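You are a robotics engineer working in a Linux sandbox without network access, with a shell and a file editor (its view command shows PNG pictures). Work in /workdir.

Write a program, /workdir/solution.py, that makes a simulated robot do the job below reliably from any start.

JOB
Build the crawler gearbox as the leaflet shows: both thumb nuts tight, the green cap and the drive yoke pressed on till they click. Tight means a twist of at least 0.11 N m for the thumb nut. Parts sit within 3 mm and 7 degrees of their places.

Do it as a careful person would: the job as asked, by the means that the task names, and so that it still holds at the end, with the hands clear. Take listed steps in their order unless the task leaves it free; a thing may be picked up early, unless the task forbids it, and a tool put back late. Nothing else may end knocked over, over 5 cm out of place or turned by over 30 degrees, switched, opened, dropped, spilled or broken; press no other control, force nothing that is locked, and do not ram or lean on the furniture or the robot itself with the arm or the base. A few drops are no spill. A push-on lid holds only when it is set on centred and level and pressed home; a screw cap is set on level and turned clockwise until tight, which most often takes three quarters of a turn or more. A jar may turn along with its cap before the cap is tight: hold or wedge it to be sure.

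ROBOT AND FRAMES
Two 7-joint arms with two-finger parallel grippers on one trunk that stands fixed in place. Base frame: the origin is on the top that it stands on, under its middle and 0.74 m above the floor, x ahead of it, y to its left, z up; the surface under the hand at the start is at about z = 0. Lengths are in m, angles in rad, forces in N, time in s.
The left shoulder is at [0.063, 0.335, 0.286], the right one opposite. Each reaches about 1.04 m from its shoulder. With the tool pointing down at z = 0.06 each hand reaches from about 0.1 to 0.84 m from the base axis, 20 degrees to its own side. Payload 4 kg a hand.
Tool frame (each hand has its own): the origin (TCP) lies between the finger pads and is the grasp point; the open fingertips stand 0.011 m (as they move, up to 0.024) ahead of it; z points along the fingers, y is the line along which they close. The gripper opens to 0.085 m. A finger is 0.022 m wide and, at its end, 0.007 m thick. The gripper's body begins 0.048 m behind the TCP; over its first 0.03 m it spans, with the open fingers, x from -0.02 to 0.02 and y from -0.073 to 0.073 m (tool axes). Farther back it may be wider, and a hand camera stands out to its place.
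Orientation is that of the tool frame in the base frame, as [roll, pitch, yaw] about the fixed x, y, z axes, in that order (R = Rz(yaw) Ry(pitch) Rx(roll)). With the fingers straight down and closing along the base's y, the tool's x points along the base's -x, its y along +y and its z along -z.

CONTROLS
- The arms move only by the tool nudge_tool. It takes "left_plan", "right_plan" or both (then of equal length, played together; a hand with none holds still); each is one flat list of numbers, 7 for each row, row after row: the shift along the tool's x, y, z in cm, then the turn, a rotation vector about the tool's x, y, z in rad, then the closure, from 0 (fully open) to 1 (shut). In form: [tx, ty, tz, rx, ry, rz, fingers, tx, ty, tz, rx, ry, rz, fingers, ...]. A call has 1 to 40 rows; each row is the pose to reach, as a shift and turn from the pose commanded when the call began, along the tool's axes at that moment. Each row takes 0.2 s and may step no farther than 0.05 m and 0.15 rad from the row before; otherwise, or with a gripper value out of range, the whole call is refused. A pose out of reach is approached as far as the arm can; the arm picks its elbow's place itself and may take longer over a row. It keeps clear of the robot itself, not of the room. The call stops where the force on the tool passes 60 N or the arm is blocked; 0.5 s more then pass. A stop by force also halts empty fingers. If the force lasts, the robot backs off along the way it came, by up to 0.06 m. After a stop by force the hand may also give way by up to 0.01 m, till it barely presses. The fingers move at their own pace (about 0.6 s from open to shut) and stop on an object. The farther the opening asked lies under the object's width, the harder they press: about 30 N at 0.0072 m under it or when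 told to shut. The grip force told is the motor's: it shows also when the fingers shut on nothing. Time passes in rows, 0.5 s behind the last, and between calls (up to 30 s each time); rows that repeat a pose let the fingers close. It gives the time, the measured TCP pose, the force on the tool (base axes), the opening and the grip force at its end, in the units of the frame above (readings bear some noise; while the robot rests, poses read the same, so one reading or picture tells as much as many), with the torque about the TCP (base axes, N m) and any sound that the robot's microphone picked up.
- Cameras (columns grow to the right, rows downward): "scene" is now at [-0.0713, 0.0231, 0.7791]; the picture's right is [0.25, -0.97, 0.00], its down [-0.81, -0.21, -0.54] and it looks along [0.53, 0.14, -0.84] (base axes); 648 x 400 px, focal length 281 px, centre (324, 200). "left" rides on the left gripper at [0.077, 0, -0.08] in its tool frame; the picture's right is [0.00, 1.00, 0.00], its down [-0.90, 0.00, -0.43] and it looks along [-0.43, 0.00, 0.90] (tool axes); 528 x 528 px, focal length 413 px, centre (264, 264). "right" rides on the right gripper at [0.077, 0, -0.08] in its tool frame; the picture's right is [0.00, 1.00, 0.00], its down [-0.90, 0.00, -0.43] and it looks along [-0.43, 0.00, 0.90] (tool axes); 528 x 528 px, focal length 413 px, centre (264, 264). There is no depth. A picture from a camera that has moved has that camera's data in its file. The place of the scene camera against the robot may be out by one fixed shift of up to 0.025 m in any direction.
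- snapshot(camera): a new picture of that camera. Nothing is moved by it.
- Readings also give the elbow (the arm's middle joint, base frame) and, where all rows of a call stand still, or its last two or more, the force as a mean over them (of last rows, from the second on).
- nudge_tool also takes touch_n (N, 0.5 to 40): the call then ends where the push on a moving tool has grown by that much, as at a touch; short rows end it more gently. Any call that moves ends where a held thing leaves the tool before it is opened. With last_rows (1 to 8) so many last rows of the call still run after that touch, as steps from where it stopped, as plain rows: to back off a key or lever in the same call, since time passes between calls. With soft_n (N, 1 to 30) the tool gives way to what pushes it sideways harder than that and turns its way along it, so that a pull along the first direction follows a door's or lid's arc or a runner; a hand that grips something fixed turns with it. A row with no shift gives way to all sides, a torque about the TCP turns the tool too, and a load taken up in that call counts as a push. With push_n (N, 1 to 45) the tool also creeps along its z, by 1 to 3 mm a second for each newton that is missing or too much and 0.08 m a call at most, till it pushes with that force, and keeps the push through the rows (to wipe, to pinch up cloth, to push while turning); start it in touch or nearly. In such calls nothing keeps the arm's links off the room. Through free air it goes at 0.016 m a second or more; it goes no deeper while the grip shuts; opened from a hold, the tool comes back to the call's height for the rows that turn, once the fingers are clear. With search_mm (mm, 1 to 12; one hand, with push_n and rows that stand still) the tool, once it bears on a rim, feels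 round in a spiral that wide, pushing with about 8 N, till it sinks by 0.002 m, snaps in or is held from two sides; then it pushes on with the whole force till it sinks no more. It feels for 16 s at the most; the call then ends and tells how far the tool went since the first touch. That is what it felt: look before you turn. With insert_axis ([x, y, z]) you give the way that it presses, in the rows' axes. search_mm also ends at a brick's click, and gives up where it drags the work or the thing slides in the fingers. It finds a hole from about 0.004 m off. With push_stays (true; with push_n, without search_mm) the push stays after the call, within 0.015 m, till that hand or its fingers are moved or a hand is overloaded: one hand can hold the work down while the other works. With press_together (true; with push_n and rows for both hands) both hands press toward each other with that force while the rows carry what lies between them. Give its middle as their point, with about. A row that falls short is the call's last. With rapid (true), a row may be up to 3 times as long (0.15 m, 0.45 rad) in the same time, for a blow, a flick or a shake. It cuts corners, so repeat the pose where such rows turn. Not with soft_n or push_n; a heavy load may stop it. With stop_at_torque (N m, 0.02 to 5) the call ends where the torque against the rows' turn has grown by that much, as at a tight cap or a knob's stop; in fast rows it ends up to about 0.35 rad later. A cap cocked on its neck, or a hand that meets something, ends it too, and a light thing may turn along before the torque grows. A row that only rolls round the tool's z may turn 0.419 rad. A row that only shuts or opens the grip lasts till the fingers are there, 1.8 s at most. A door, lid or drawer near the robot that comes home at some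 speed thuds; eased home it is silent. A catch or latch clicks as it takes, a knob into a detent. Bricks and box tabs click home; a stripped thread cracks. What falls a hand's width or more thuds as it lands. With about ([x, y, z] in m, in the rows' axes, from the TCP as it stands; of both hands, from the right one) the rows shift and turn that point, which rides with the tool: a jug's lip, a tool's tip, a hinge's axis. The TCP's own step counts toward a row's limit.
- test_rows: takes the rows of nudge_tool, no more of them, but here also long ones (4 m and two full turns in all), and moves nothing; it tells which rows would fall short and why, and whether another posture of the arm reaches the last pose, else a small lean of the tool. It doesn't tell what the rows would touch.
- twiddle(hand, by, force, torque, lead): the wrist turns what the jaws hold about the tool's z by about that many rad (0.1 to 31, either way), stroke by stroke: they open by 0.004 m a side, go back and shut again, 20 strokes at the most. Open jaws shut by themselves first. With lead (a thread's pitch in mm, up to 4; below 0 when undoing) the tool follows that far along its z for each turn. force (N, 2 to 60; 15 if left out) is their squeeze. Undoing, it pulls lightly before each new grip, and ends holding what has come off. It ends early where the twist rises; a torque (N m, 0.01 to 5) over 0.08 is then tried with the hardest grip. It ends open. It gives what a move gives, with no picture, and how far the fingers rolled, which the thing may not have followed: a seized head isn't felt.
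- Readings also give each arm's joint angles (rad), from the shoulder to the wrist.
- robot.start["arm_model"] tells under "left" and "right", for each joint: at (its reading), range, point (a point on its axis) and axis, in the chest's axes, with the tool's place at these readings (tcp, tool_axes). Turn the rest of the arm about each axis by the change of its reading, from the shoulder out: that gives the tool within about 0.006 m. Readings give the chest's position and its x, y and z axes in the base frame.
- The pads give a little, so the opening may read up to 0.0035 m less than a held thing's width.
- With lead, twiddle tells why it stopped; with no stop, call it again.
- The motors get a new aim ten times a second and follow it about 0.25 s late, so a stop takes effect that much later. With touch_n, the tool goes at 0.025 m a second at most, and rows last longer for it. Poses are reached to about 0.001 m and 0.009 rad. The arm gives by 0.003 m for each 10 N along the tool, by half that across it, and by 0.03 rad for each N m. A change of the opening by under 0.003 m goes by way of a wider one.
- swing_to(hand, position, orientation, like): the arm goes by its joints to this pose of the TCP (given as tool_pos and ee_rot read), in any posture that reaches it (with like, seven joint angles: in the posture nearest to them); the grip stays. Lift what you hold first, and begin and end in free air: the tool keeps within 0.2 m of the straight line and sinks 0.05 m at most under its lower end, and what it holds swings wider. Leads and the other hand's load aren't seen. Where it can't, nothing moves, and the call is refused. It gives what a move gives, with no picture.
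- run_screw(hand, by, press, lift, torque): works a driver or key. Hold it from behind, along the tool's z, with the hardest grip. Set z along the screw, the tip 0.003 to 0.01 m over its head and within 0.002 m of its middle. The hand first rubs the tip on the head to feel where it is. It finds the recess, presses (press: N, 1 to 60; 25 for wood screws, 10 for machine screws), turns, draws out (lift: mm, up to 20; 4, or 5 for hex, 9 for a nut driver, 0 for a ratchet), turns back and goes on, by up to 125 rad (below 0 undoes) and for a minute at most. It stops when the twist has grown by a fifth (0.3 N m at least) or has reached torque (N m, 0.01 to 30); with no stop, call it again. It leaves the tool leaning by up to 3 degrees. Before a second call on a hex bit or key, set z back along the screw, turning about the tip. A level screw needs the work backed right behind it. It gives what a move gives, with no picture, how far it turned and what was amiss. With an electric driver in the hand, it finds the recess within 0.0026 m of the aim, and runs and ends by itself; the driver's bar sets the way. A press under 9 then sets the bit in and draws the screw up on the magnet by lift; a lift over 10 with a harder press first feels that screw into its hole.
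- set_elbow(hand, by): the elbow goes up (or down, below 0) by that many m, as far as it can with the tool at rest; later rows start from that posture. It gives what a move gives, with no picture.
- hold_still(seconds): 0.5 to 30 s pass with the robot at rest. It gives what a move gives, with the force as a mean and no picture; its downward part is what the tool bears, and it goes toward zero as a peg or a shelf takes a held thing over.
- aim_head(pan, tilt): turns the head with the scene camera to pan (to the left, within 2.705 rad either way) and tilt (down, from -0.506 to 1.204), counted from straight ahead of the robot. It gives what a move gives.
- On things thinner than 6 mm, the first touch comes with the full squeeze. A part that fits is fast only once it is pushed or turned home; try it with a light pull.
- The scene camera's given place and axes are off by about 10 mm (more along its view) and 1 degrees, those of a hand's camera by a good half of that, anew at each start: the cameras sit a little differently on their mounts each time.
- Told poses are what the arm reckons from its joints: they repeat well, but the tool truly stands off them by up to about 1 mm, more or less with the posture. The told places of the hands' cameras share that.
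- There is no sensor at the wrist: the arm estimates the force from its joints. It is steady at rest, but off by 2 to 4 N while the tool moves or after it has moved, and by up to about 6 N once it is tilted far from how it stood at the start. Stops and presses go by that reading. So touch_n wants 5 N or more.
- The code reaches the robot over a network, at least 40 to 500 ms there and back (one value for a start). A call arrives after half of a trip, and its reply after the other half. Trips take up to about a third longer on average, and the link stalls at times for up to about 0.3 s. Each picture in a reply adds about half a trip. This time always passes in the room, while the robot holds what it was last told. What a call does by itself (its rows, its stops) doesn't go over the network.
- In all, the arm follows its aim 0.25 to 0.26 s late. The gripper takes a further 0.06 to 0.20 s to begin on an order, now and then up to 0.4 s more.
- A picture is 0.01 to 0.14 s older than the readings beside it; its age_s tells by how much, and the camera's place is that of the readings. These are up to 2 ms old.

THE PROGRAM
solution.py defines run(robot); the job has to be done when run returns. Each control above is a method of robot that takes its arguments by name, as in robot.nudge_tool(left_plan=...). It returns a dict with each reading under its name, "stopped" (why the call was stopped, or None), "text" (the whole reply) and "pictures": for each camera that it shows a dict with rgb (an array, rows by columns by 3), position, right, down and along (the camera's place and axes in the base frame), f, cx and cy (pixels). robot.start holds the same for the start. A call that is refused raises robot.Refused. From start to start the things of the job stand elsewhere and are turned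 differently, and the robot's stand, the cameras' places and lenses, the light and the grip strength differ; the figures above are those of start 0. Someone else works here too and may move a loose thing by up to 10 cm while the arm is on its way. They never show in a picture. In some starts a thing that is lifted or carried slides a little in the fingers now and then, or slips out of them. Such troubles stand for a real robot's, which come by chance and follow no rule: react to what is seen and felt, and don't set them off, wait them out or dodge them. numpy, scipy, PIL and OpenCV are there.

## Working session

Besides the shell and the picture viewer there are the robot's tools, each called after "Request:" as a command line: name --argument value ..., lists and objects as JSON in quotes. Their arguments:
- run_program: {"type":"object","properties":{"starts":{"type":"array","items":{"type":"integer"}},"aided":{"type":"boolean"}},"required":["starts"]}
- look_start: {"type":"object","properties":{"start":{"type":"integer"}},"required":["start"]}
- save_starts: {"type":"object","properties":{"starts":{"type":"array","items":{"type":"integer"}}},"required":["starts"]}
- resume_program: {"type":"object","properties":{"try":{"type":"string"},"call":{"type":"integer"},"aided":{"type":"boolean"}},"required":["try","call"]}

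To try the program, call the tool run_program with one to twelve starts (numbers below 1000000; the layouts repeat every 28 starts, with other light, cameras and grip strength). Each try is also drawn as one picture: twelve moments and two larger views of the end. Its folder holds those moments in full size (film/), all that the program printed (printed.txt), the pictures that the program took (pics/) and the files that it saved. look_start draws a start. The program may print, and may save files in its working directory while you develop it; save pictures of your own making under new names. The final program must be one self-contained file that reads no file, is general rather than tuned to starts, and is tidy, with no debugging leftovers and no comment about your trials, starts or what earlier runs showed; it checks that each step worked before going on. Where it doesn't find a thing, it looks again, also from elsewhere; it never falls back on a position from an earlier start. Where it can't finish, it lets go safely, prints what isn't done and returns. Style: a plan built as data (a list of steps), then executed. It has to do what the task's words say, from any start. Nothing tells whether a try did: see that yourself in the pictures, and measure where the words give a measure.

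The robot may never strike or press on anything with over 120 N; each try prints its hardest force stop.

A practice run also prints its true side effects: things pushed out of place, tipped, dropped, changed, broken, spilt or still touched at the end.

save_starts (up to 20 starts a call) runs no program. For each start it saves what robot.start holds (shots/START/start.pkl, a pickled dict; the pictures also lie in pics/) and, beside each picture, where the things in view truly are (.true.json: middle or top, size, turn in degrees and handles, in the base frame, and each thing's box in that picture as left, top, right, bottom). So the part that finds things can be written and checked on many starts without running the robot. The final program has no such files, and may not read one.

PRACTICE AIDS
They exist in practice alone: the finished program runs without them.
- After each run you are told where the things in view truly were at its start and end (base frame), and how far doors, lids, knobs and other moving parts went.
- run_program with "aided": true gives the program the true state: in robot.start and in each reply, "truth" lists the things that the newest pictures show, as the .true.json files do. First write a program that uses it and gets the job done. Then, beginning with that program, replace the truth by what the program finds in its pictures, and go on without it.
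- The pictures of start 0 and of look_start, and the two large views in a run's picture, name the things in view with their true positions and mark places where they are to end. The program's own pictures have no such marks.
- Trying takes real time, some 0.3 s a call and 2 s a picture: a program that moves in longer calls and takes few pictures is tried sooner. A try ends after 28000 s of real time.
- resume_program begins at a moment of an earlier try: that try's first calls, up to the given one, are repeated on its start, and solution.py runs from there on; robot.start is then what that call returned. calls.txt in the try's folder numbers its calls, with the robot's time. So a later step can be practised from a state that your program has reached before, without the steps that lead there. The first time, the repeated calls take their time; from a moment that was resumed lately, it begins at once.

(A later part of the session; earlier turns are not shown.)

```bash
cd /workdir; cat src/50_job*
```

```text
# ---------------------------------------------------------------------------
# Taking hold of a part
# ---------------------------------------------------------------------------

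LEANS = (-1.15, 0.66)


@dataclass(frozen=True)
class Approach:
    """How a part is taken: by which hand, how it is turned and set aside, what width the fingers meet
    and how far they open, the direction that it comes from, and by how much it then leans on to tip
    the part toward the upright. Only from a direct approach can the part be built in; an endwise
    one takes a lying part by its ends, to bring it into the open."""
    hand: Hand
    head: float
    lean: float
    aside: float
    width: float
    opening: float
    out: np.ndarray
    turn: float
    direct: bool
    endwise: bool

    def pose(self, part):
        """A direct approach has the usual grip. Else the pads cover as much of the part as they can
        while the fingertips stay off the ground, before and after the part is tipped."""
        kind = part.kind
        if self.direct:
            return Pose(part.frame.at(kind.tip * UP), self.head).back(fingertip_lead(self.width))
        low, top = (0, kind.height / MM) if self.endwise else kind.body[0][1:]
        line = part.frame.at(np.linspace(low, top, 9)[:, None] * MM * UP)
        pose = Pose(line[4], self.head, self.lean)
        line, corners = pose.frame.local(line), pose.frame.local(part.frame.at(kind.corners))
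        x, z = np.mgrid[-12:12.1:1, -10:16.1:0.5].reshape(2, -1) * MM
        inside = np.minimum(HALF_PAD - np.abs(line[:, :1] - x), z - line[:, 2:])
        merit = inside.clip(0, 4 * MM).mean(axis=0) - 0.03 * np.hypot(x, z)
        may_drop = 4 * MM * kind.flat
        for lean, gap in ((self.lean, 1.5 * MM), (self.lean + self.turn, 1.5 * MM - may_drop)):
            up = Pose(ZERO, self.head, lean).frame.axes[2]
            merit -= (corners @ up).min() + gap > x * up[0] + z * up[2] - HALF_PAD * abs(up[0])
        best = merit.argmax()
        shift = pose.frame.axes @ (x[best], 0, z[best]) + self.aside * heading(self.head)
        return pose.moved(shift).back(fingertip_lead(self.width))


def approaches(part, hand):
    """The ways in which a hand might take a part, each with a cost that does not yet count room."""
    kind, axis = part.kind, part.frame.axes[:, 2]
    heads = part.frame.yaw + np.arange(0, 2 * np.pi, np.pi if kind is BRIDGE else np.pi / 12)
    leans = (0.0, 0.25, 0.45, 0.65) + ((-0.3, -0.7, -1.0) if part.astray else ())
    for head, lean, aside, slack in itertools.product(heads, leans, (0.0, 5 * MM, -5 * MM), (12 * MM, 6 * MM)):
        direct = not (part.astray or lean or aside)
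        skew, tilt = abs(axis @ heading(head + QUARTER)), np.arctan2(axis @ heading(head), axis[2])
        out = UP if part.astray or kind.rest else turned(head, lean)[:, 2]
        width, endwise = kind.width, skew > 0.95
        tippings = [(wrap(goal - tilt), abs(np.sin(goal) if kind.reversible else goal / QUARTER))
                    for goal in ((0.0, QUARTER, -QUARTER, np.pi) if part.astray else (0.0,))]
        if endwise:
            width, skew, tippings = kind.height, np.hypot(axis @ heading(head), axis[2]), [(0.0, 1.1)]
        for turn, left in tippings:
            if within(lean + turn, LEANS) and skew < (0.55 if kind.flat else 0.3) and not (aside and abs(turn) > 0.6):
                cost = (0.5 * abs(wrap(head - hand.along_base)) + 8 * abs(lean) + 2.5 * bool(aside)
                        + (4 * abs(lean + turn) if part.astray else 7 * (not direct))
                        + 15 * skew + 30 * left + 4 * (slack < 10 * MM) + hand.parked * (0.5 + 3 * part.astray))
                yield cost, Approach(hand, head, lean, aside, width, width + slack, out, turn, direct, endwise)


def ways_into_the_open(part, obstacles):
    """The straight ways, shortest first, by which a part could slide to where it has room all round."""
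    ways = spread(0, 0.18, 5 * MM)[:, None, None] * CIRCLE
    gaps = obstacles.query(part.middle + ways)[0]
    passable = np.logical_and.accumulate(gaps > min(gaps[0, 0], part.kind.width / 2) - 1.5 * MM)
    arrived = passable & (obstacles.query(part.middle * (1, 1, 0) + ways)[0] > part.kind.width / 2 + 25 * MM)
    arrived[:4] = False
    return ways[arrived & (np.cumsum(arrived, axis=0) == 1)]


def sweeps(part, hands, table):
    """The ways in which a hand's shut fingertips can come down behind a part and push it into the open."""
    others, everything = table.obstacles(without=part), table.obstacles()
    corners = part.frame.at(part.kind.corners)
    for way in ways_into_the_open(part, others):
        along = way / np.linalg.norm(way)
        behind = part.middle + (((corners - part.middle) @ along).min() - 15 * MM) * along
        for aside, lean, quarters, hand in itertools.product((0, 5, -5, 10, -10), (0.0, 0.3, -0.3, 0.6), range(4), hands):
            tip = behind * (1, 1, 0) + aside * MM * np.cross(UP, along)
            tip[2] = max(corners[:, 2].min(), 0) + 2.5 * MM + HALF_PAD * abs(np.sin(lean))
            start = Pose(tip, bearing_of(way) + quarters * QUARTER, lean).back(fingertip_lead(0))
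            poses = [start.back(0.1), start, start.moved(way), start.moved(way).back(0.1)]
            if (all(map(hand.joints, poses)) and room(hand.way(poses[:2], 0.012), 0, everything) > 0
                    and room(hand.way(poses, 0.012), 0, others) > -1 * MM and hand.gets_to(poses[0], 0, everything)):
                yield hand, poses


@dataclass
class Grasp:
    """A part in a hand: its frame in the tool's axes and, as it is seen, in the camera's."""
    part: Part
    approach: Approach
    hold: Frame
    seen: Frame = None

    @property
    def hand(self):
        return self.approach.hand

    @property
    def frame(self):
        return self.hand.tool.carrying(self.hold)

    @property
    def middle(self):
        return self.frame.at(self.part.kind.height / 2 * UP)

    @property
    def holds(self):
        return abs(self.hand.opening - self.approach.width) < 4.5 * MM

    def pose_for(self, place, head):
        """The tool's pose that has the part's foot, upright, at this place."""
        pose = Pose(ZERO, head)
        return pose.moved(place - pose.frame.at(self.hold.origin))

    def pose_to_rest(self, place, head):
        """The tool's pose that has the part, tipped as was planned, resting on this place."""
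        pose = Pose(ZERO, head, self.approach.lean + self.approach.turn)
        corners = pose.frame.carrying(self.hold).at(self.part.kind.corners)
        return pose.moved(place - np.append(corners[:, :2].mean(axis=0), corners[:, 2].min()))

    def head_for(self, yaw, period, wanted):
        """The hand's heading, nearest to the one wanted, that gives the part this yaw."""
        return nearest(self.hand.pose.head + yaw - self.frame.yaw, period, wanted)

    def watch(self):
        """Look whether the part is still held, and follow it where it has slid along the fingers."""
        view, kind = self.hand.look(), self.part.kind
        if not self.holds:
            raise Trouble(f"the {kind.name} has slipped out")
        if self.seen is None:
            frame, _ = fit([view], kind.edges + kind.marks, self.frame, shifts(AHEAD, LEFT), 1.5 * MM)
        else:
            frame, slides = view.told.carrying(self.seen), np.linspace(-6, 6, 49) * MM
            support = votes([view], kind.edges + kind.marks, frame, -slides[:, None] * UP)
            slide = slides[np.argmax(support * (1 - 0.03 * np.abs(slides) / MM))]
            frame, self.hold = frame.moved(-slide * UP), self.hold.moved(slide * UP)
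        self.seen = view.told.relative(frame)


# ---------------------------------------------------------------------------
# The job
# ---------------------------------------------------------------------------

CRUISE = 88 * MM
NUT_TORQUE = 0.18
TRIES = 20


class Job:
    def __init__(self, robot):
        self.bench = Bench(robot)
        self.table = self.bench.table
        self.troubles = Trouble, robot.Refused
        self.grasp, self.way_out = None, UP
        self.lost_at, self.tried, self.had_trouble = None, [], False

    def penalty(self, hand, pose):
        """What was tried before in this step is chosen less readily."""
        return sum(6 for other, old in self.tried if other is hand and abs(wrap(old.head - pose.head)) < 0.4
                   and apart(old.position, pose.position) < 0.02)

    # Fetching a part

    def choose_part(self, kind):
        """The part of this kind to take next. One that has gone missing is looked for first."""
        base = self.bench.hand.base.origin
        if self.lost_at is not None:
            self.bench.seek(kind, self.lost_at)
            self.lost_at = None
        if not self.table.listed(kind) and kind.rest:
            self.table.loose.append(Part(kind, self.table.rest_of(kind)))
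        if not self.table.listed(kind):
            self.bench.look_again()
        if not self.table.listed(kind):
            self.bench.seek(kind, base)
        if not self.table.listed(kind):
            raise Trouble(f"no {kind.name} is in sight")
        return min(self.table.listed(kind),
                   key=lambda part: (not part.examined, self.table.amid_clutter(part), apart(part.middle, base)))

    def choose_approach(self, part):
        """The best way to take a part: as upright as can be, within easy reach, with room to spare.
        Where there is none, the part is looked at closely, and after that pushed into the open."""
        obstacles, least, best = self.table.obstacles(without=part), np.inf, None
        options = [option for hand in self.bench.hands for option in approaches(part, hand)]
        for cost, approach in sorted(options, key=lambda option: option[0]):
            if cost >= least:
                break
            hand, pose = approach.hand, approach.pose(part)
            above = pose.moved(0.1 * approach.out)
            way = [pose] + hand.line(pose, above, 0.012)
            postures = [hand.joints(step) for step in way]
            if None in postures:
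                continue
            spare = room(way, approach.opening, obstacles)
            cost += (np.interp(spare / MM, (-1, 3, 12), (28, 9, 0)) + self.penalty(hand, pose)
                     + 3 * max(0, abs(postures[0][6]) - 2) + 8 * max(0, abs(postures[0][3] - 1.7) - 0.6))
            if spare > -1 * MM and cost < least and hand.gets_to(above, approach.opening, obstacles):
                least, best = cost, approach
        if best is None:
            if part.examined and (part.astray or not part.kind.rest) and part.kind is not BRIDGE:
                self.sweep(part)
            self.lose(part)
            raise Trouble(f"there is no room to take the {part.kind.name}")
        self.tried.append((best.hand, best.pose(part)))
        return best

    def sweep(self, part):
        untried = ((hand, poses) for hand, poses in sweeps(part, self.bench.hands, self.table)
                   if not self.penalty(hand, poses[1]))
        for hand, (above, start, end, _) in itertools.islice(untried, 1):
            self.tried.append((hand, start))
            self.bench.use(hand)
            hand.grip(0)
            self.bench.go(above)
            self.way_out = -above.frame.axes[:, 2]
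            hand.glide(start.back(0.03))
            if hand.feel(start) < 2 * MM:
                hand.feel(end, step=5 * MM)
                part.frame = part.frame.moved(hand.aim.position - start.position)

    def lose(self, part):
        """Strike a part off the list, so that it is looked for anew."""
        self.table.loose = [other for other in self.table.loose if other is not part]
        self.lost_at = part.middle

    def locate(self, part, approach):
        """Measure a part from straight above and from over its grasp; gives the approach to match."""
        kind, hand, known = part.kind, approach.hand, part.frame
        above = approach.pose(part).moved(0.1 * approach.out)
        beyond, obstacles = above.moved(-0.055 * heading(above.head)), self.table.obstacles()
        fits = room([beyond], approach.opening, obstacles) > 15 * MM and hand.gets_to(beyond, approach.opening, obstacles)
        views = [self.bench.look_from(beyond if fits else above)]
        self.table.note(views[0])
        if part not in self.table.loose:
            self.lost_at = known.origin if self.table.lacks(kind) else None
        if part not in self.table.listed(kind) or apart(known.origin, part.frame.origin) > 8 * MM:
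            raise Trouble(f"the {kind.name} is not where it was")
        motions = shifts(AHEAD, LEFT) + (shifts(UP) + turns(0.08, UP) if kind is BRIDGE else [])
        part.frame, _ = fit(views, kind.edges, part.frame, motions, 3 * MM if part.examined else 8 * MM)
        if kind is BRIDGE:
            part.frame = right_way_round(views, kind.edges, part.frame)
            approach = replace(approach, head=nearest(part.frame.yaw, np.pi, approach.head))
        hand.glide(above)
        hand.swing(approach.pose(part).moved(0.045 * approach.out))
        views.append(hand.look())
        part.frame, _ = fit(views, kind.edges, part.frame, motions)
        self.shares = [fit([view], kind.edges, part.frame, shifts(AHEAD, LEFT), 0)[1] for view in views]
        if (min(self.shares) < 0.25 or np.mean(self.shares) < kind.share) and not part.examined:
            self.lose(part)
            raise Trouble(f"the {kind.name} is not seen clearly")
        if kind is YOKE:
            part.frame = find_prongs(views, part.frame)
        return approach

    def take(self, part):
        kind, approach = part.kind, self.choose_approach(part)
        hand = approach.hand
        self.bench.use(hand)
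        hand.grip(approach.opening)
        if part.astray:
            self.bench.go(approach.pose(part).moved(0.1 * approach.out))
        else:
            self.way_out = approach.out
            approach = self.locate(part, approach)
        pose = approach.pose(part)
        hand.glide(pose.moved(0.03 * approach.out))
        allowed = (1 if approach.direct else 2.5) * MM
        if all(hand.feel(pose, step) > allowed for step in (4 * MM, 1.5 * MM)):
            self.lose(part)
            raise Trouble(f"the fingers touched something beside the {kind.name}")
        hand.grip(0)
        hold = hand.tool.relative(part.frame)
        grasp = Grasp(part, approach, hold.moved(-hand.tool.local(part.middle)[1] * LEFT))
        if not grasp.holds:
            self.lose(part)
            hand.grip(approach.opening)
            raise Trouble(f"the fingers did not close on the {kind.name}")
        self.table.loose.remove(part)
        self.grasp = grasp
        if approach.direct:
            grasp.watch()

    def lift(self):
        grasp = self.grasp
        bottom = grasp.frame.at(grasp.part.kind.corners)[:, 2].min()
        height = grasp.hand.aim.position[2] - bottom + CRUISE
        grasp.hand.rise(self.way_out, max(height, 0.15) if grasp.approach.turn else height)
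        self.way_out = UP

    def resting_poses(self):
        """Poses that put the held part down, best first: the bridge on its stand, any other part on
        a free spot from which it can be taken next."""
        grasp, hand, kind = self.grasp, self.grasp.hand, self.grasp.part.kind
        if kind is BRIDGE:
            stand = self.table.rest_of(BRIDGE)
            yield grasp.pose_to_rest(stand.origin, grasp.head_for(stand.yaw, np.pi, hand.along_base))
            return
        obstacles = self.table.obstacles()
        spots = self.table.cells[::3, ::3].reshape(-1, 3)
        free = obstacles.query(spots + 10 * MM * UP)[0] - kind.reach
        costs = (np.linalg.norm(spots[:, :2] - grasp.frame.origin[:2], axis=1) + 8 * np.maximum(0.035 - free, 0)
                 + 2 * np.maximum(np.linalg.norm(spots[:, :2] - np.clip(spots[:, :2], *OPEN_ZONE), axis=1) - 0.06, 0))
        axis = grasp.pose_to_rest(ZERO, 0.0).frame.carrying(grasp.hold).axes[:, 2]
        next_turn = bearing_of(axis) * grasp.approach.endwise
        next_lean = 0.0 if abs(axis[2]) > 0.7 else 0.55 if axis[0] > -0.7 or kind.reversible else -1.0
        for index in [index for index in np.argsort(costs) if free[index] > 12 * MM and costs[index] < 0.6]:
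            for turn in sorted(np.arange(-5, 7) * np.pi / 6, key=abs):
                pose = grasp.pose_to_rest(spots[index], hand.aim.head + turn)
                again = Pose(spots[index], pose.head + next_turn, next_lean).back(0.03)
                way, next_way = ([end.moved(z * UP) for z in (0.0, 0.05, 0.1)] for end in (pose, again))
                if (all(map(hand.at_ease, way)) and any(all(map(other.at_ease, next_way)) for other in self.bench.hands)
                        and room(way + next_way, max(kind.width, hand.opening) + 12 * MM, obstacles) > 12 * MM
                        and not self.penalty(hand, pose)):
                    yield pose

    def set_down(self):
        """Put the held part down by feel, tipped as was planned."""
        grasp, hand, kind = self.grasp, self.grasp.hand, self.grasp.part.kind
        self.lift()
        obstacles = self.table.obstacles()
        for pose in itertools.chain(itertools.islice(self.resting_poses(), 60), [grasp.approach.pose(grasp.part)]):
            above = pose.at_height(max(hand.aim.position[2], pose.position[2] + CRUISE))
            if hand.route(hand.aim, above, hand.opening, obstacles):
                break
        self.tried.append((hand, pose))
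        self.bench.go(above)
        hand.glide(pose.moved(12 * MM * UP))
        hand.feel(pose.moved(-4 * MM * UP), step=1.5 * MM)
        if not grasp.holds:
            raise Trouble(f"the {kind.name} has slipped out")
        upward = grasp.frame.axes[2, 2]
        if (abs(upward) if kind.reversible else upward) > 0.9:
            foot = np.append(grasp.middle[:2], kind.rest * (kind is BRIDGE))
            self.table.loose.append(Part(kind, Frame(foot, turned(grasp.frame.yaw))))
        else:
            self.lost_at = grasp.middle
        self.let_go()

    def let_go(self):
        hand, self.grasp = self.grasp.hand, None
        hand.grip(hand.opening + 8 * MM if hand.closure == 1 else hand.opening)
        hand.rise(UP, max(ABOVE_PARTS, hand.aim.position[2] + 0.03))

    # Building a part in

    def bring(self, step):
        """Carry the held part over its pin or pocket. One that may be fast there already is not
        pulled off again, but only turned as it should be."""
        grasp, hand = self.grasp, self.grasp.hand
        period = {BRIDGE: 2 * np.pi, YOKE: np.pi}.get(step.kind)
        over_pin = apart(hand.base.local(grasp.frame.origin), (step.x, 0)) < 3 * MM
        if step.fastening and over_pin and step.seat + self.height_above(step) < step.mouth - 3 * MM:
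            if period:
                hand.glide(replace(hand.aim, head=grasp.head_for(hand.base.yaw, period, hand.aim.head)))
            return
        self.lift()
        head = grasp.head_for(hand.base.yaw, period, hand.along_base) if period else hand.along_base
        self.bench.go(grasp.pose_for(hand.base.at([step.x, 0, CRUISE]), head))
        if step.mouth + 8 * MM < CRUISE:
            hand.glide(grasp.pose_for(hand.base.at([step.x, 0, step.mouth + 8 * MM]), head))
            hand.swing(hand.aim)

    def insert(self, step):
        """Feel the held part down onto its seat, searching where it sticks."""
        grasp, hand = self.grasp, self.grasp.hand
        allowed = step.mouth - step.seat - 3 * MM if step.fastening else 2.5 * MM
        hand.clicked = False
        for move in ("feel", "search") * 3 + ("feel",):
            grasp.watch()
            if self.height_above(step) < allowed:
                return
            if move == "feel":
                hand.feel(hand.aim.moved(-(self.height_above(step) + 2 * MM) * UP))
            else:
                hand.play([hand.aim] * 3, push_n=10, search_mm=3)
            if self.height_above(step) < allowed and grasp.holds:
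                return
        raise Trouble(f"the {step.name} does not go on")

    def height_above(self, step):
        return self.grasp.hand.base.local(self.grasp.frame.origin)[2] - step.seat

    def snap_on(self, step):
        """Press ever harder till the part clicks. One that then resists a light pull is on, too."""
        hand = self.grasp.hand
        for force in (10, 15, 15, 20, 25):
            if not hand.clicked:
                hand.play([hand.aim] * 8, push_n=force)
        if not hand.clicked:
            hand.glide(hand.pose.back(0.5 * MM))
            if hand.feel(hand.aim.moved(8 * MM * UP), step=0.5 * MM) < 2 * MM:
                raise Trouble(f"the {step.name} does not click")

    def screw_down(self, step):
        """Turn the nut till the torque stops it, and a further try does not turn it on."""
        hand, stopped = self.grasp.hand, False
        for _ in range(8):
            stopped_before, (stopped, rolled) = stopped, hand.twiddle(25.0, NUT_TORQUE)
            if stopped and stopped_before and rolled < 1.5:
                return
        raise Trouble(f"the {step.name} does not get tight")

    def accept(self, step):
        """Tell from two views whether the part sits in its place; if so, count it as built in.
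        One that sits too high or is wrongly turned is listed, to be taken again."""
        hand = self.bench.hand
        seat = Frame(hand.base.at([step.x, 0, step.seat]), hand.base.axes)
        views = self.bench.inspect(hand)
        frame = find_seated(views, step.kind, seat)
        if frame is None:
            return False
        self.lost_at = None
        self.table.loose = [part for part in self.table.loose if apart(part.middle, seat.origin) > 14 * MM]
        frame = find_prongs(views, frame) if step.kind is YOKE else frame
        too_high = seat.local(frame.origin)[2] > 1.7 * MM and not step.fastening
        if too_high or abs(np.sin(frame.yaw - seat.yaw)) > 0.07:
            self.table.loose.append(Part(step.kind, frame, examined=True))
            return False
        self.table.built.append(Part(step.kind, seat))
        self.bench.remember(views)
        return True

    def attempt(self, step):
        """One go at a step; tells whether it is done. After trouble the part may have fallen into its
        place. A part that cannot be taken upright is first set down where it can."""
        if self.had_trouble and not step.fastening and self.accept(step):
            return True
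        self.take(self.choose_part(step.kind))
        if not self.grasp.approach.direct:
            self.set_down()
            return False
        self.bring(step)
        self.insert(step)
        if step.fastening:
            {"snap": self.snap_on, "screw": self.screw_down}[step.fastening](step)
        self.let_go()
        self.lost_at = self.bench.hand.base.at([step.x, 0, step.seat])
        if not self.accept(step):
            raise Trouble(f"the {step.name} does not sit in its place")
        return True

    def recover(self):
        """Put down what is held or note where it was lost, and bring the hand up."""
        hand, grasp = self.bench.hand, self.grasp
        hand.play([hand.aim] * 3)
        if grasp and grasp.holds:
            self.set_down()
            return
        if grasp:
            part, self.grasp = grasp.part, None
            hand.grip(grasp.approach.width + 8 * MM)
            if part.kind.rest and not part.astray and apart(grasp.frame.origin, part.frame.origin) < 15 * MM:
                self.table.loose.append(replace(part, examined=False))
            else:
                self.lost_at = grasp.middle
        hand.rise(self.way_out, ABOVE_PARTS)
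        self.way_out = UP

    def persist(self, name, action):
        """Repeat an action till it tells that it is done, clearing up after each trouble."""
        self.tried, self.had_trouble, untidy = [], False, False
        for _ in range(TRIES):
            try:
                if untidy:
                    self.recover()
                untidy = False
                if action():
                    return True
            except self.troubles as trouble:
                print(f"{name}: {trouble}")
                self.had_trouble = untidy = True
        return False

    def prepare(self):
        self.bench.survey()
        return True

    def withdraw(self):
        self.recover()
        for hand in sorted(self.bench.hands, key=lambda hand: hand is not self.bench.hand):
            hand.park(self.table.obstacles())
        return True
```

```bash
cd /workdir; cat src/20_vision* src/25_find*
```

```text
# ---------------------------------------------------------------------------
# Pictures
# ---------------------------------------------------------------------------

class View:
    """A hand camera's picture, with the camera's place corrected by the hand's mount."""

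    def __init__(self, picture, mount):
        self.rgb = picture["rgb"]
        self.image = cv2.GaussianBlur(self.rgb.astype(np.float32), (0, 0), 0.6)
        self.focal = picture["f"]
        self.centre = np.array([picture["cx"], picture["cy"]]) - 0.5
        axes = np.stack([picture["right"], picture["down"], picture["along"]], axis=1)
        self.told = Frame(np.array(picture["position"], float), Rotation.from_matrix(axes).as_matrix())
        self.set_mount(mount)

    def set_mount(self, mount):
        self.eye = self.told.at(mount[:3])
        self.axes = self.told.axes @ Rotation.from_rotvec(mount[3:]).as_matrix()

    def project(self, points):
        local = (points - self.eye) @ self.axes
        return self.centre + self.focal * local[..., :2] / np.maximum(local[..., 2:], 1e-3)

    def on_level(self, pixels, z):
        """The points at height z that are seen at these pixels."""
        flat = (np.asarray(pixels, float) - self.centre) / self.focal
        rays = np.concatenate([flat, np.ones_like(flat[..., :1])], axis=-1) @ self.axes.T
        return self.eye + rays * (z - self.eye[2]) / np.minimum(rays[..., 2:], -1e-3)

    def shows(self, pixels, border=3):
        size = np.array(self.rgb.shape[1::-1])
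        return np.all((pixels >= border) & (pixels < size - 1 - border), axis=-1)

    def lookup(self, layer, pixels):
        """A layer's values at these pixels; zero outside the picture."""
        seen = self.shows(pixels, 0)
        columns, rows = np.moveaxis(np.rint(pixels * seen[..., None]).astype(int), -1, 0)
        return layer[rows, columns] * seen

    def silhouette(self, hulls, shape=None, corner=0):
        """The pixels that these convex bodies cover, in the picture or in a window of it."""
        drawn = np.zeros(shape or self.rgb.shape[:2], np.uint8)
        for hull in hulls:
            pixels = 16 * (self.project(hull) - corner)
            cv2.fillConvexPoly(drawn, cv2.convexHull(pixels.astype(np.int32)), 1, shift=4)
        return drawn.view(bool)

    def sample(self, pixels):
        flat = pixels.reshape(-1, pixels.shape[-2], 2).astype(np.float32)
        values = cv2.remap(self.image, flat, None, cv2.INTER_CUBIC, borderMode=cv2.BORDER_REPLICATE)
        return values.reshape(pixels.shape[:-1] + (3,))

    @cached_property
    def tones(self):
        """Redness, blueness and lightness of each pixel, as log ratios to the table's own."""
        logs = np.log(cv2.GaussianBlur(self.image, (0, 0), 0.7) + 4)
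        red, blue, light = logs[..., 0] - logs[..., 1], logs[..., 2] - logs[..., 1], logs[..., 1]
        table = ((red > -0.3) & (red < -0.03) & (blue > -0.2) & (blue < 0.12)
                 & (red + 0.6 * blue < -0.075) & (light > 3.8))
        if table.sum() < 500:
            table = np.ones_like(table)
        return tuple(tone - np.median(tone[table]) for tone in (red, blue, light))

    @cached_property
    def roughness(self):
        return np.sqrt(np.hypot(*np.gradient(self.image[..., 1])))

    @cached_property
    def bare_table(self):
        red, blue, light = self.tones
        return (np.hypot(red, blue) < 0.06) & (light > -1.0)


# ---------------------------------------------------------------------------
# Fitting a known shape to the edges in pictures
# ---------------------------------------------------------------------------

def trace(edge, eye):
    """Points along an edge with outward normals and tangents, all in the part's own frame."""
    centre, radius = np.array([edge.x, edge.y, edge.z]) * MM, edge.radius * MM
    if edge.arc == "line":
        points = centre + np.linspace(-radius, radius, 6)[:, None] * LEFT
        return points[:, None], np.tile(AHEAD, (6, 1)), np.tile(LEFT, (6, 1))
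    toward = bearing_of(eye - centre)
    grazing = np.arccos(min(1.0, radius / max(apart(eye, centre), 1e-6)))
    if edge.arc == "wall":
        count = 14 if grazing > 1.0 else 0
        rise = np.tile(np.linspace(0, (edge.top - edge.z) * MM, count), 2)
        normals = heading(toward + np.repeat([grazing, -grazing], count))
        points = centre + radius * normals + rise[:, None] * UP
        return points[:, None], normals, np.tile(UP, (2 * count, 1))
    count = edge.teeth or 40
    angles = np.arange(count) * 2 * np.pi / count
    near = np.abs(wrap(angles - toward)) < grazing
    angles = angles[{"all": near | ~near, "near": near, "far": ~near}[edge.arc]]
    across = np.linspace(-np.pi, np.pi, 9) / count if edge.teeth else np.zeros(1)
    return centre + radius * heading(angles[:, None] + across), heading(angles), heading(angles + QUARTER)


def sight(view, edge, frame):
    """The points of an edge that lie in a view, and the outward direction in the picture at each."""
    points, normals, tangents = trace(edge, frame.local(view.eye))
    points = frame.at(points)
    middle = points[:, points.shape[1] // 2]
    pixels = view.project(middle)
    along = view.project(middle + 1e-4 * tangents @ frame.axes.T) - pixels
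    outward = np.stack([along[:, 1], -along[:, 0]], axis=1)
    outward /= np.linalg.norm(outward, axis=1, keepdims=True) + 1e-12
    away = view.project(middle + 1e-4 * normals @ frame.axes.T) - pixels
    outward *= np.sign((away * outward).sum(axis=1, keepdims=True))
    seen = view.shows(pixels)
    return points[seen], outward[seen]


def slopes_at(view, edge, pixels, outward):
    """The picture's slope across an edge, for each of its points and each of the places tried.
    Of a toothed edge the tips count."""
    inner, outer = (view.sample(pixels + side * outward[:, None, None]) for side in (-0.5, 0.5))
    if edge.tone is None:
        return np.linalg.norm(inner[:, 0] - outer[:, 0], axis=-1) / 1.7
    return (inner @ np.float32(edge.tone)).max(axis=1) - (outer @ np.float32(edge.tone)).max(axis=1)


def sightings_of(views, edges, frame):
    found = [(view, edge, *sight(view, edge, frame)) for view in views for edge in edges]
    return [item for item in found if len(item[2])]


def votes(views, edges, frame, moves=ZERO[None]):
    """How well the edges meet those in the views, for each of these shifts of their frame."""
    total = np.zeros(len(moves))
    for view, edge, points, outward in sightings_of(views, edges, frame):
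        slopes = slopes_at(view, edge, view.project(points[:, :, None] + moves), outward)
        total += np.sqrt(np.clip(slopes, 0, 40)).sum(axis=0)
    return total


def fit(views, edges, frame, motions, span=3 * MM):
    """Move a shape by the given motions till its edges lie on those in the views. The first
    two motions are searched over the span. Gives its frame and the share of edge points met."""
    motions = np.array(motions, float)
    if span:
        pixel = min(np.linalg.norm(view.eye - frame.origin) / view.focal for view in views)
        searched = motions[:2, :3]
        moves = np.array(list(itertools.product(spread(-span, span, pixel), repeat=len(searched)))) @ searched
        frame = frame.moved(moves[votes(views, edges, frame, moves).argmax()])

    share = 0.0
    for reach, scale in ((3, 1.5), (2.5, 1.0), (2, 0.6), (2, 0.4), (2, 0.4)):
        offsets, rates, slopes = np.arange(-reach, reach + 0.1, 0.5), [], []
        for view, edge, points, outward in sightings_of(views, edges, frame):
            middle = points[:, points.shape[1] // 2]
            nudged = [middle + 1e-5 * (m[:3] + np.cross(m[3:], middle - frame.origin)) for m in motions]
            rates += list(1e5 * ((view.project(np.array(nudged)) - view.project(middle)) * outward).sum(axis=2).T)
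            pixels = view.project(points)[:, :, None] + outward[:, None, None] * offsets[:, None]
            slopes += list(slopes_at(view, edge, pixels, outward))
        if len(rates) < 8:
            return frame, 0.0
        rates, slopes = np.array(rates), np.array(slopes)
        rows, peak = np.arange(len(slopes)), slopes[:, 1:-1].argmax(axis=1) + 1
        before, top, after = (slopes[rows, peak + i] for i in (-1, 0, 1))
        real = (top >= before) & (top >= after) & (top > 2.0)
        misses = offsets[peak] + 0.25 * (before - after) / np.minimum(before - 2 * top + after, -1e-6)
        misses = np.where(real, misses, 0.0)
        weights = real * np.clip(top / 8, 0, 1) / (1 + (misses / scale) ** 2)
        normal = rates.T @ (rates * weights[:, None]) + np.eye(len(motions)) / (2 * MM) ** 2
        twist = np.linalg.solve(normal, rates.T @ (weights * misses)) @ motions
        frame = Frame(frame.origin + twist[:3], Rotation.from_rotvec(twist[3:]).as_matrix() @ frame.axes)
        share = np.mean(real & (np.abs(misses) < 0.9))
    return frame, share


def shifts(*directions):
    return [np.concatenate([direction, ZERO]) for direction in directions]


def turns(lever, *axes):
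    """Turns, scaled so that one unit of each moves a point at the lever's distance by one unit."""
    return [np.concatenate([ZERO, axis / lever]) for axis in axes]


# ---------------------------------------------------------------------------
# Finding things from afar
# ---------------------------------------------------------------------------

def blobs(view, mask, thinnest=2):
    """The mask's connected regions that lie wholly in the picture, each with its convex hull."""
    mask = cv2.morphologyEx(mask.astype(np.uint8), cv2.MORPH_CLOSE, np.ones((3, 3), np.uint8))
    mask = ndimage.binary_opening(mask, np.ones((thinnest, thinnest)))
    count, labels, stats, _ = cv2.connectedComponentsWithStats(mask.astype(np.uint8))
    for label in range(1, count):
        x, y, width, height, area = stats[label]
        if area >= 40 and view.shows(np.array([[x, y], [x + width, y + height]]), 1).all():
            region = labels == label
            yield region, cv2.convexHull(cv2.findNonZero(region.astype(np.uint8)))[:, 0]


def find_loose(view):
    """The loose parts that a view shows standing on the bare table."""
    red, blue, light = view.tones
    vivid = (np.abs(red) > 0.22) | (blue < -0.3)
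    regions = list(blobs(view, vivid))
    regions += [blob for blob in blobs(view, ~view.bare_table) if vivid[blob[0]].mean() < 0.08]
    found = []
    for region, hull in regions:
        moments, sides = cv2.moments(hull), cv2.minAreaRect(hull)[1]
        area = moments["m00"] + cv2.arcLength(hull, True) / 2
        if moments["m00"] < 20 or region.sum() < 0.4 * area or max(sides) > 2.2 * min(sides):
            continue
        pixel = np.array([moments["m10"], moments["m01"]]) / moments["m00"]
        ray = view.on_level(pixel, 8 * MM) - view.eye
        depth, distance = ray @ view.axes[:, 2], np.linalg.norm(ray)
        if ray[2] > -0.55 * distance:
            continue
        width = 2 * np.sqrt(area / np.pi * depth / distance) * depth / view.focal / MM
        middle = view.lookup(red, pixel + np.linspace(0.1, 0.6, 6)[:, None, None] * (hull - pixel)).mean()
        looks = (*(np.median(tone[region]) for tone in (red, blue, light)), width, middle)
        alike = [Part(kind, Frame(view.on_level(pixel, max(7 * MM, 0.55 * kind.height)) * (1, 1, 0), np.eye(3)),
                      clarity=(ray[2] / distance) ** 2 / distance)
                 for kind in LOOSE_KINDS if all(map(within, looks, astuple(kind.patch)))]
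        if alike:
            part = max(alike, key=lambda part: fit([view], part.kind.edges, part.frame, shifts(AHEAD, LEFT))[1])
            around = view.project(part.frame.at((part.kind.width / 2 + 12 * MM) * CIRCLE))
            if view.lookup(view.bare_table, around).mean() > 0.45:
                found.append(part)
    return found


def slab_around(points, length, width):
    """The frame of the level slab that these points outline, or None if it is not of this size."""
    (x, y), sides, angle = cv2.minAreaRect(np.float32(points[:, :2] / MM))
    if within(max(sides) - length / MM, (-10, 22)) and within(min(sides) - width / MM, (-6, 12)):
        yaw = np.radians(angle) + (0 if sides[0] > sides[1] else QUARTER)
        return Frame(np.array([x, y, 0.0]) * MM, turned(yaw))
    return None


def right_way_round(views, edges, frame):
    """A plate's frame, turned end for end if its middle ring lies the other way."""
    middle_ring = [edge for edge in edges if edge.x == MIDDLE / MM]
    ways = frame, Frame(frame.origin, turned(frame.yaw + np.pi))
    return max(ways, key=lambda way: fit(views, middle_ring, way, shifts(AHEAD, LEFT), 0)[1])


def find_plate(view, edges, feet, z, width):
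    """The frame of the blue plate of this width, turned the way that its rings lie, or None.
    Its foot is tried at these heights, and its outline lies z above that."""
    hulls = [hull for _, hull in blobs(view, BRIDGE.patch.matches(view), thinnest=5)]
    both_ways = [edge for edge in edges if edge.x != MIDDLE / MM]
    best, found = 0.4, None
    for foot, hull in itertools.product(feet, hulls):
        if best < 0.7 and (slab := slab_around(view.on_level(hull, foot + z), 190 * MM, width)):
            frame = slab.moved(foot * UP)
            for span in (6 * MM, 4 * MM, 3 * MM):
                frame, share = fit([view], both_ways, frame, shifts(AHEAD, LEFT, UP) + turns(0.08, UP), span)
            if share > best:
                best, found = share, frame
    return found and right_way_round([view], edges, found)


def find_base(view):
    return find_plate(view, BASE_EDGES, np.array([0, 7, -7, 14, -14]) * MM, 12 * MM, 60 * MM)


def find_bridge(view):
    frame = find_plate(view, BRIDGE.edges, [BRIDGE.rest], 4 * MM, BRIDGE.width)
    return [Part(BRIDGE, frame)] if frame else []


def seen_as(look, views, places):
    """Which of the places have this look in any of the views."""
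    return np.any([view.lookup(look(view), view.project(places)) for view in views], axis=0)


def find_rack(views):
    """The frame of the grey slab that stands free on the table, pieced together from all views."""
    places = table_grid(2 * MM) + 4 * MM * UP
    bare = seen_as(attrgetter("bare_table"), views, places)
    labels, count = ndimage.label(ndimage.binary_opening(seen_as(RACK.matches, views, places) & ~bare, np.ones((7, 7))))
    for label in range(1, count + 1):
        rack = slab_around(places[labels == label], 141 * MM, 43 * MM)
        near, far = (ndimage.binary_dilation(labels == label, iterations=cells) for cells in (3, 7))
        if rack and bare[far & ~near].mean() > 0.7:
            return rack
    raise Trouble("the shafts' rack is not seen")


def find_shafts(views, rack):
    """The shafts in the rack's sockets: the brass one, and of the others the dark one is short."""
    found = []
    for x in SOCKETS:
        place = rack.at([x, 0, LONG_SHAFT.rest])
        column = place + np.linspace(25 * MM, 42 * MM, 9)[:, None] * UP
        clear = [view for view in views if view.shows(view.project(column)).all()
                 and seen_as(RACK.matches, [view], place + 14 * MM * CIRCLE).mean() > 0.5]
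        if not clear:
            raise Trouble("the shafts are not seen")
        view = min(clear, key=lambda view: apart(view.eye, place))
        tones = [np.median(view.lookup(tone, view.project(column))) for tone in view.tones]
        found.append((tones, Frame(place, np.eye(3))))
    brass, *others = sorted(found, key=lambda item: item[0][1])
    dark, silver = sorted(others, key=lambda item: item[0][2])
    return [Part(OUTPUT_SHAFT, brass[1]), Part(SHORT_SHAFT, dark[1]), Part(LONG_SHAFT, silver[1])]


def find_prongs(views, frame):
    """The yoke's frame, turned so that its x runs from prong to prong: the prongs' edges show,
    and its top is smooth wherever they do not hide it."""
    top, prong = 7.2 * MM * CIRCLE + 13.3 * MM * UP, block(np.array([5.85, 0, 13.3]) * MM, 3.5 * MM, 10.2 * MM, 11.2 * MM)

    def roughness(view, way):
        clear = view.silhouette([way.at(top)]) & ~view.silhouette([way.at(prong), way.at(prong * (-1, 1, 1))])
        return view.roughness[clear].mean() if clear.any() else 9.0

    def merit(way):
        return votes(views, PRONGS, way) / sum(roughness(view, way) for view in views) ** 2

    frame = max((Frame(frame.origin, turned(yaw)) for yaw in np.radians(np.arange(0, 180, 3))), key=merit)
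    return fit(views, YOKE.edges + PRONGS, frame, shifts(AHEAD, LEFT) + turns(8 * MM, UP), 0)[0]


def find_seated(views, kind, seat):
    """The frame of a part that the views show in this seat, by its edges and its colour, or None."""
    frame, share = fit(views, kind.edges, seat, shifts(AHEAD, LEFT, UP), 2 * MM)
    radius, _, top = kind.body[0]
    face = frame.at(top * MM * UP + np.linspace(0.5, 0.9, 5)[:, None, None] * radius * MM * CIRCLE)
    coloured = np.mean([view.lookup(kind.patch.matches(view), view.project(face)) for view in views])
    find_seated.last = (frame.origin - seat.origin)[2], share, coloured
    return frame if share > 0.4 and coloured > 0.3 and np.linalg.norm(frame.origin - seat.origin) < 3.5 * MM else None


def screw_sightings(view, base):
    """The base's screws that show clearly in a view, as their places on the base and pixels."""
    base, _ = fit([view], BASE_EDGES, base, shifts(AHEAD, LEFT, UP) + turns(0.08, UP), 2 * MM)
    for screw in SCREWS:
        frame, share = fit([view], [screw], base, shifts(AHEAD, LEFT), 1 * MM)
        place = np.array([screw.x, screw.y, screw.z]) * MM
        pixel = view.project(frame.at(place))
        if share > 0.7 and view.shows(pixel, 12):
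            yield view, place, pixel


def calibrate(sightings, base):
    """The camera's mount and the base's frame that explain all sightings of the base's screws."""
    views = {view for view, _, _ in sightings}
    if len(views) < 3 or len(sightings) < 14:
        raise Trouble("the base's screws are not seen well enough")

    def misses(values):
        frame = Frame(values[6:9], turned(values[9]))
        for view in views:
            view.set_mount(values[:6])
        priors = [values[:3] / (20 * MM), values[3:6] / 0.03, [values[8] / (0.5 * MM)]]
        return np.concatenate([view.project(frame.at(place)) - pixel for view, place, pixel in sightings] + priors)

    guess = np.concatenate([np.zeros(6), base.origin, [base.yaw]])
    result = least_squares(misses, guess, loss="soft_l1", f_scale=0.5, x_scale=0.01)
    if np.median(np.abs(result.fun)) > 0.6:
        raise Trouble("the views of the base do not agree")
    return result.x[:6], Frame(result.x[6:9], turned(result.x[9]))
```

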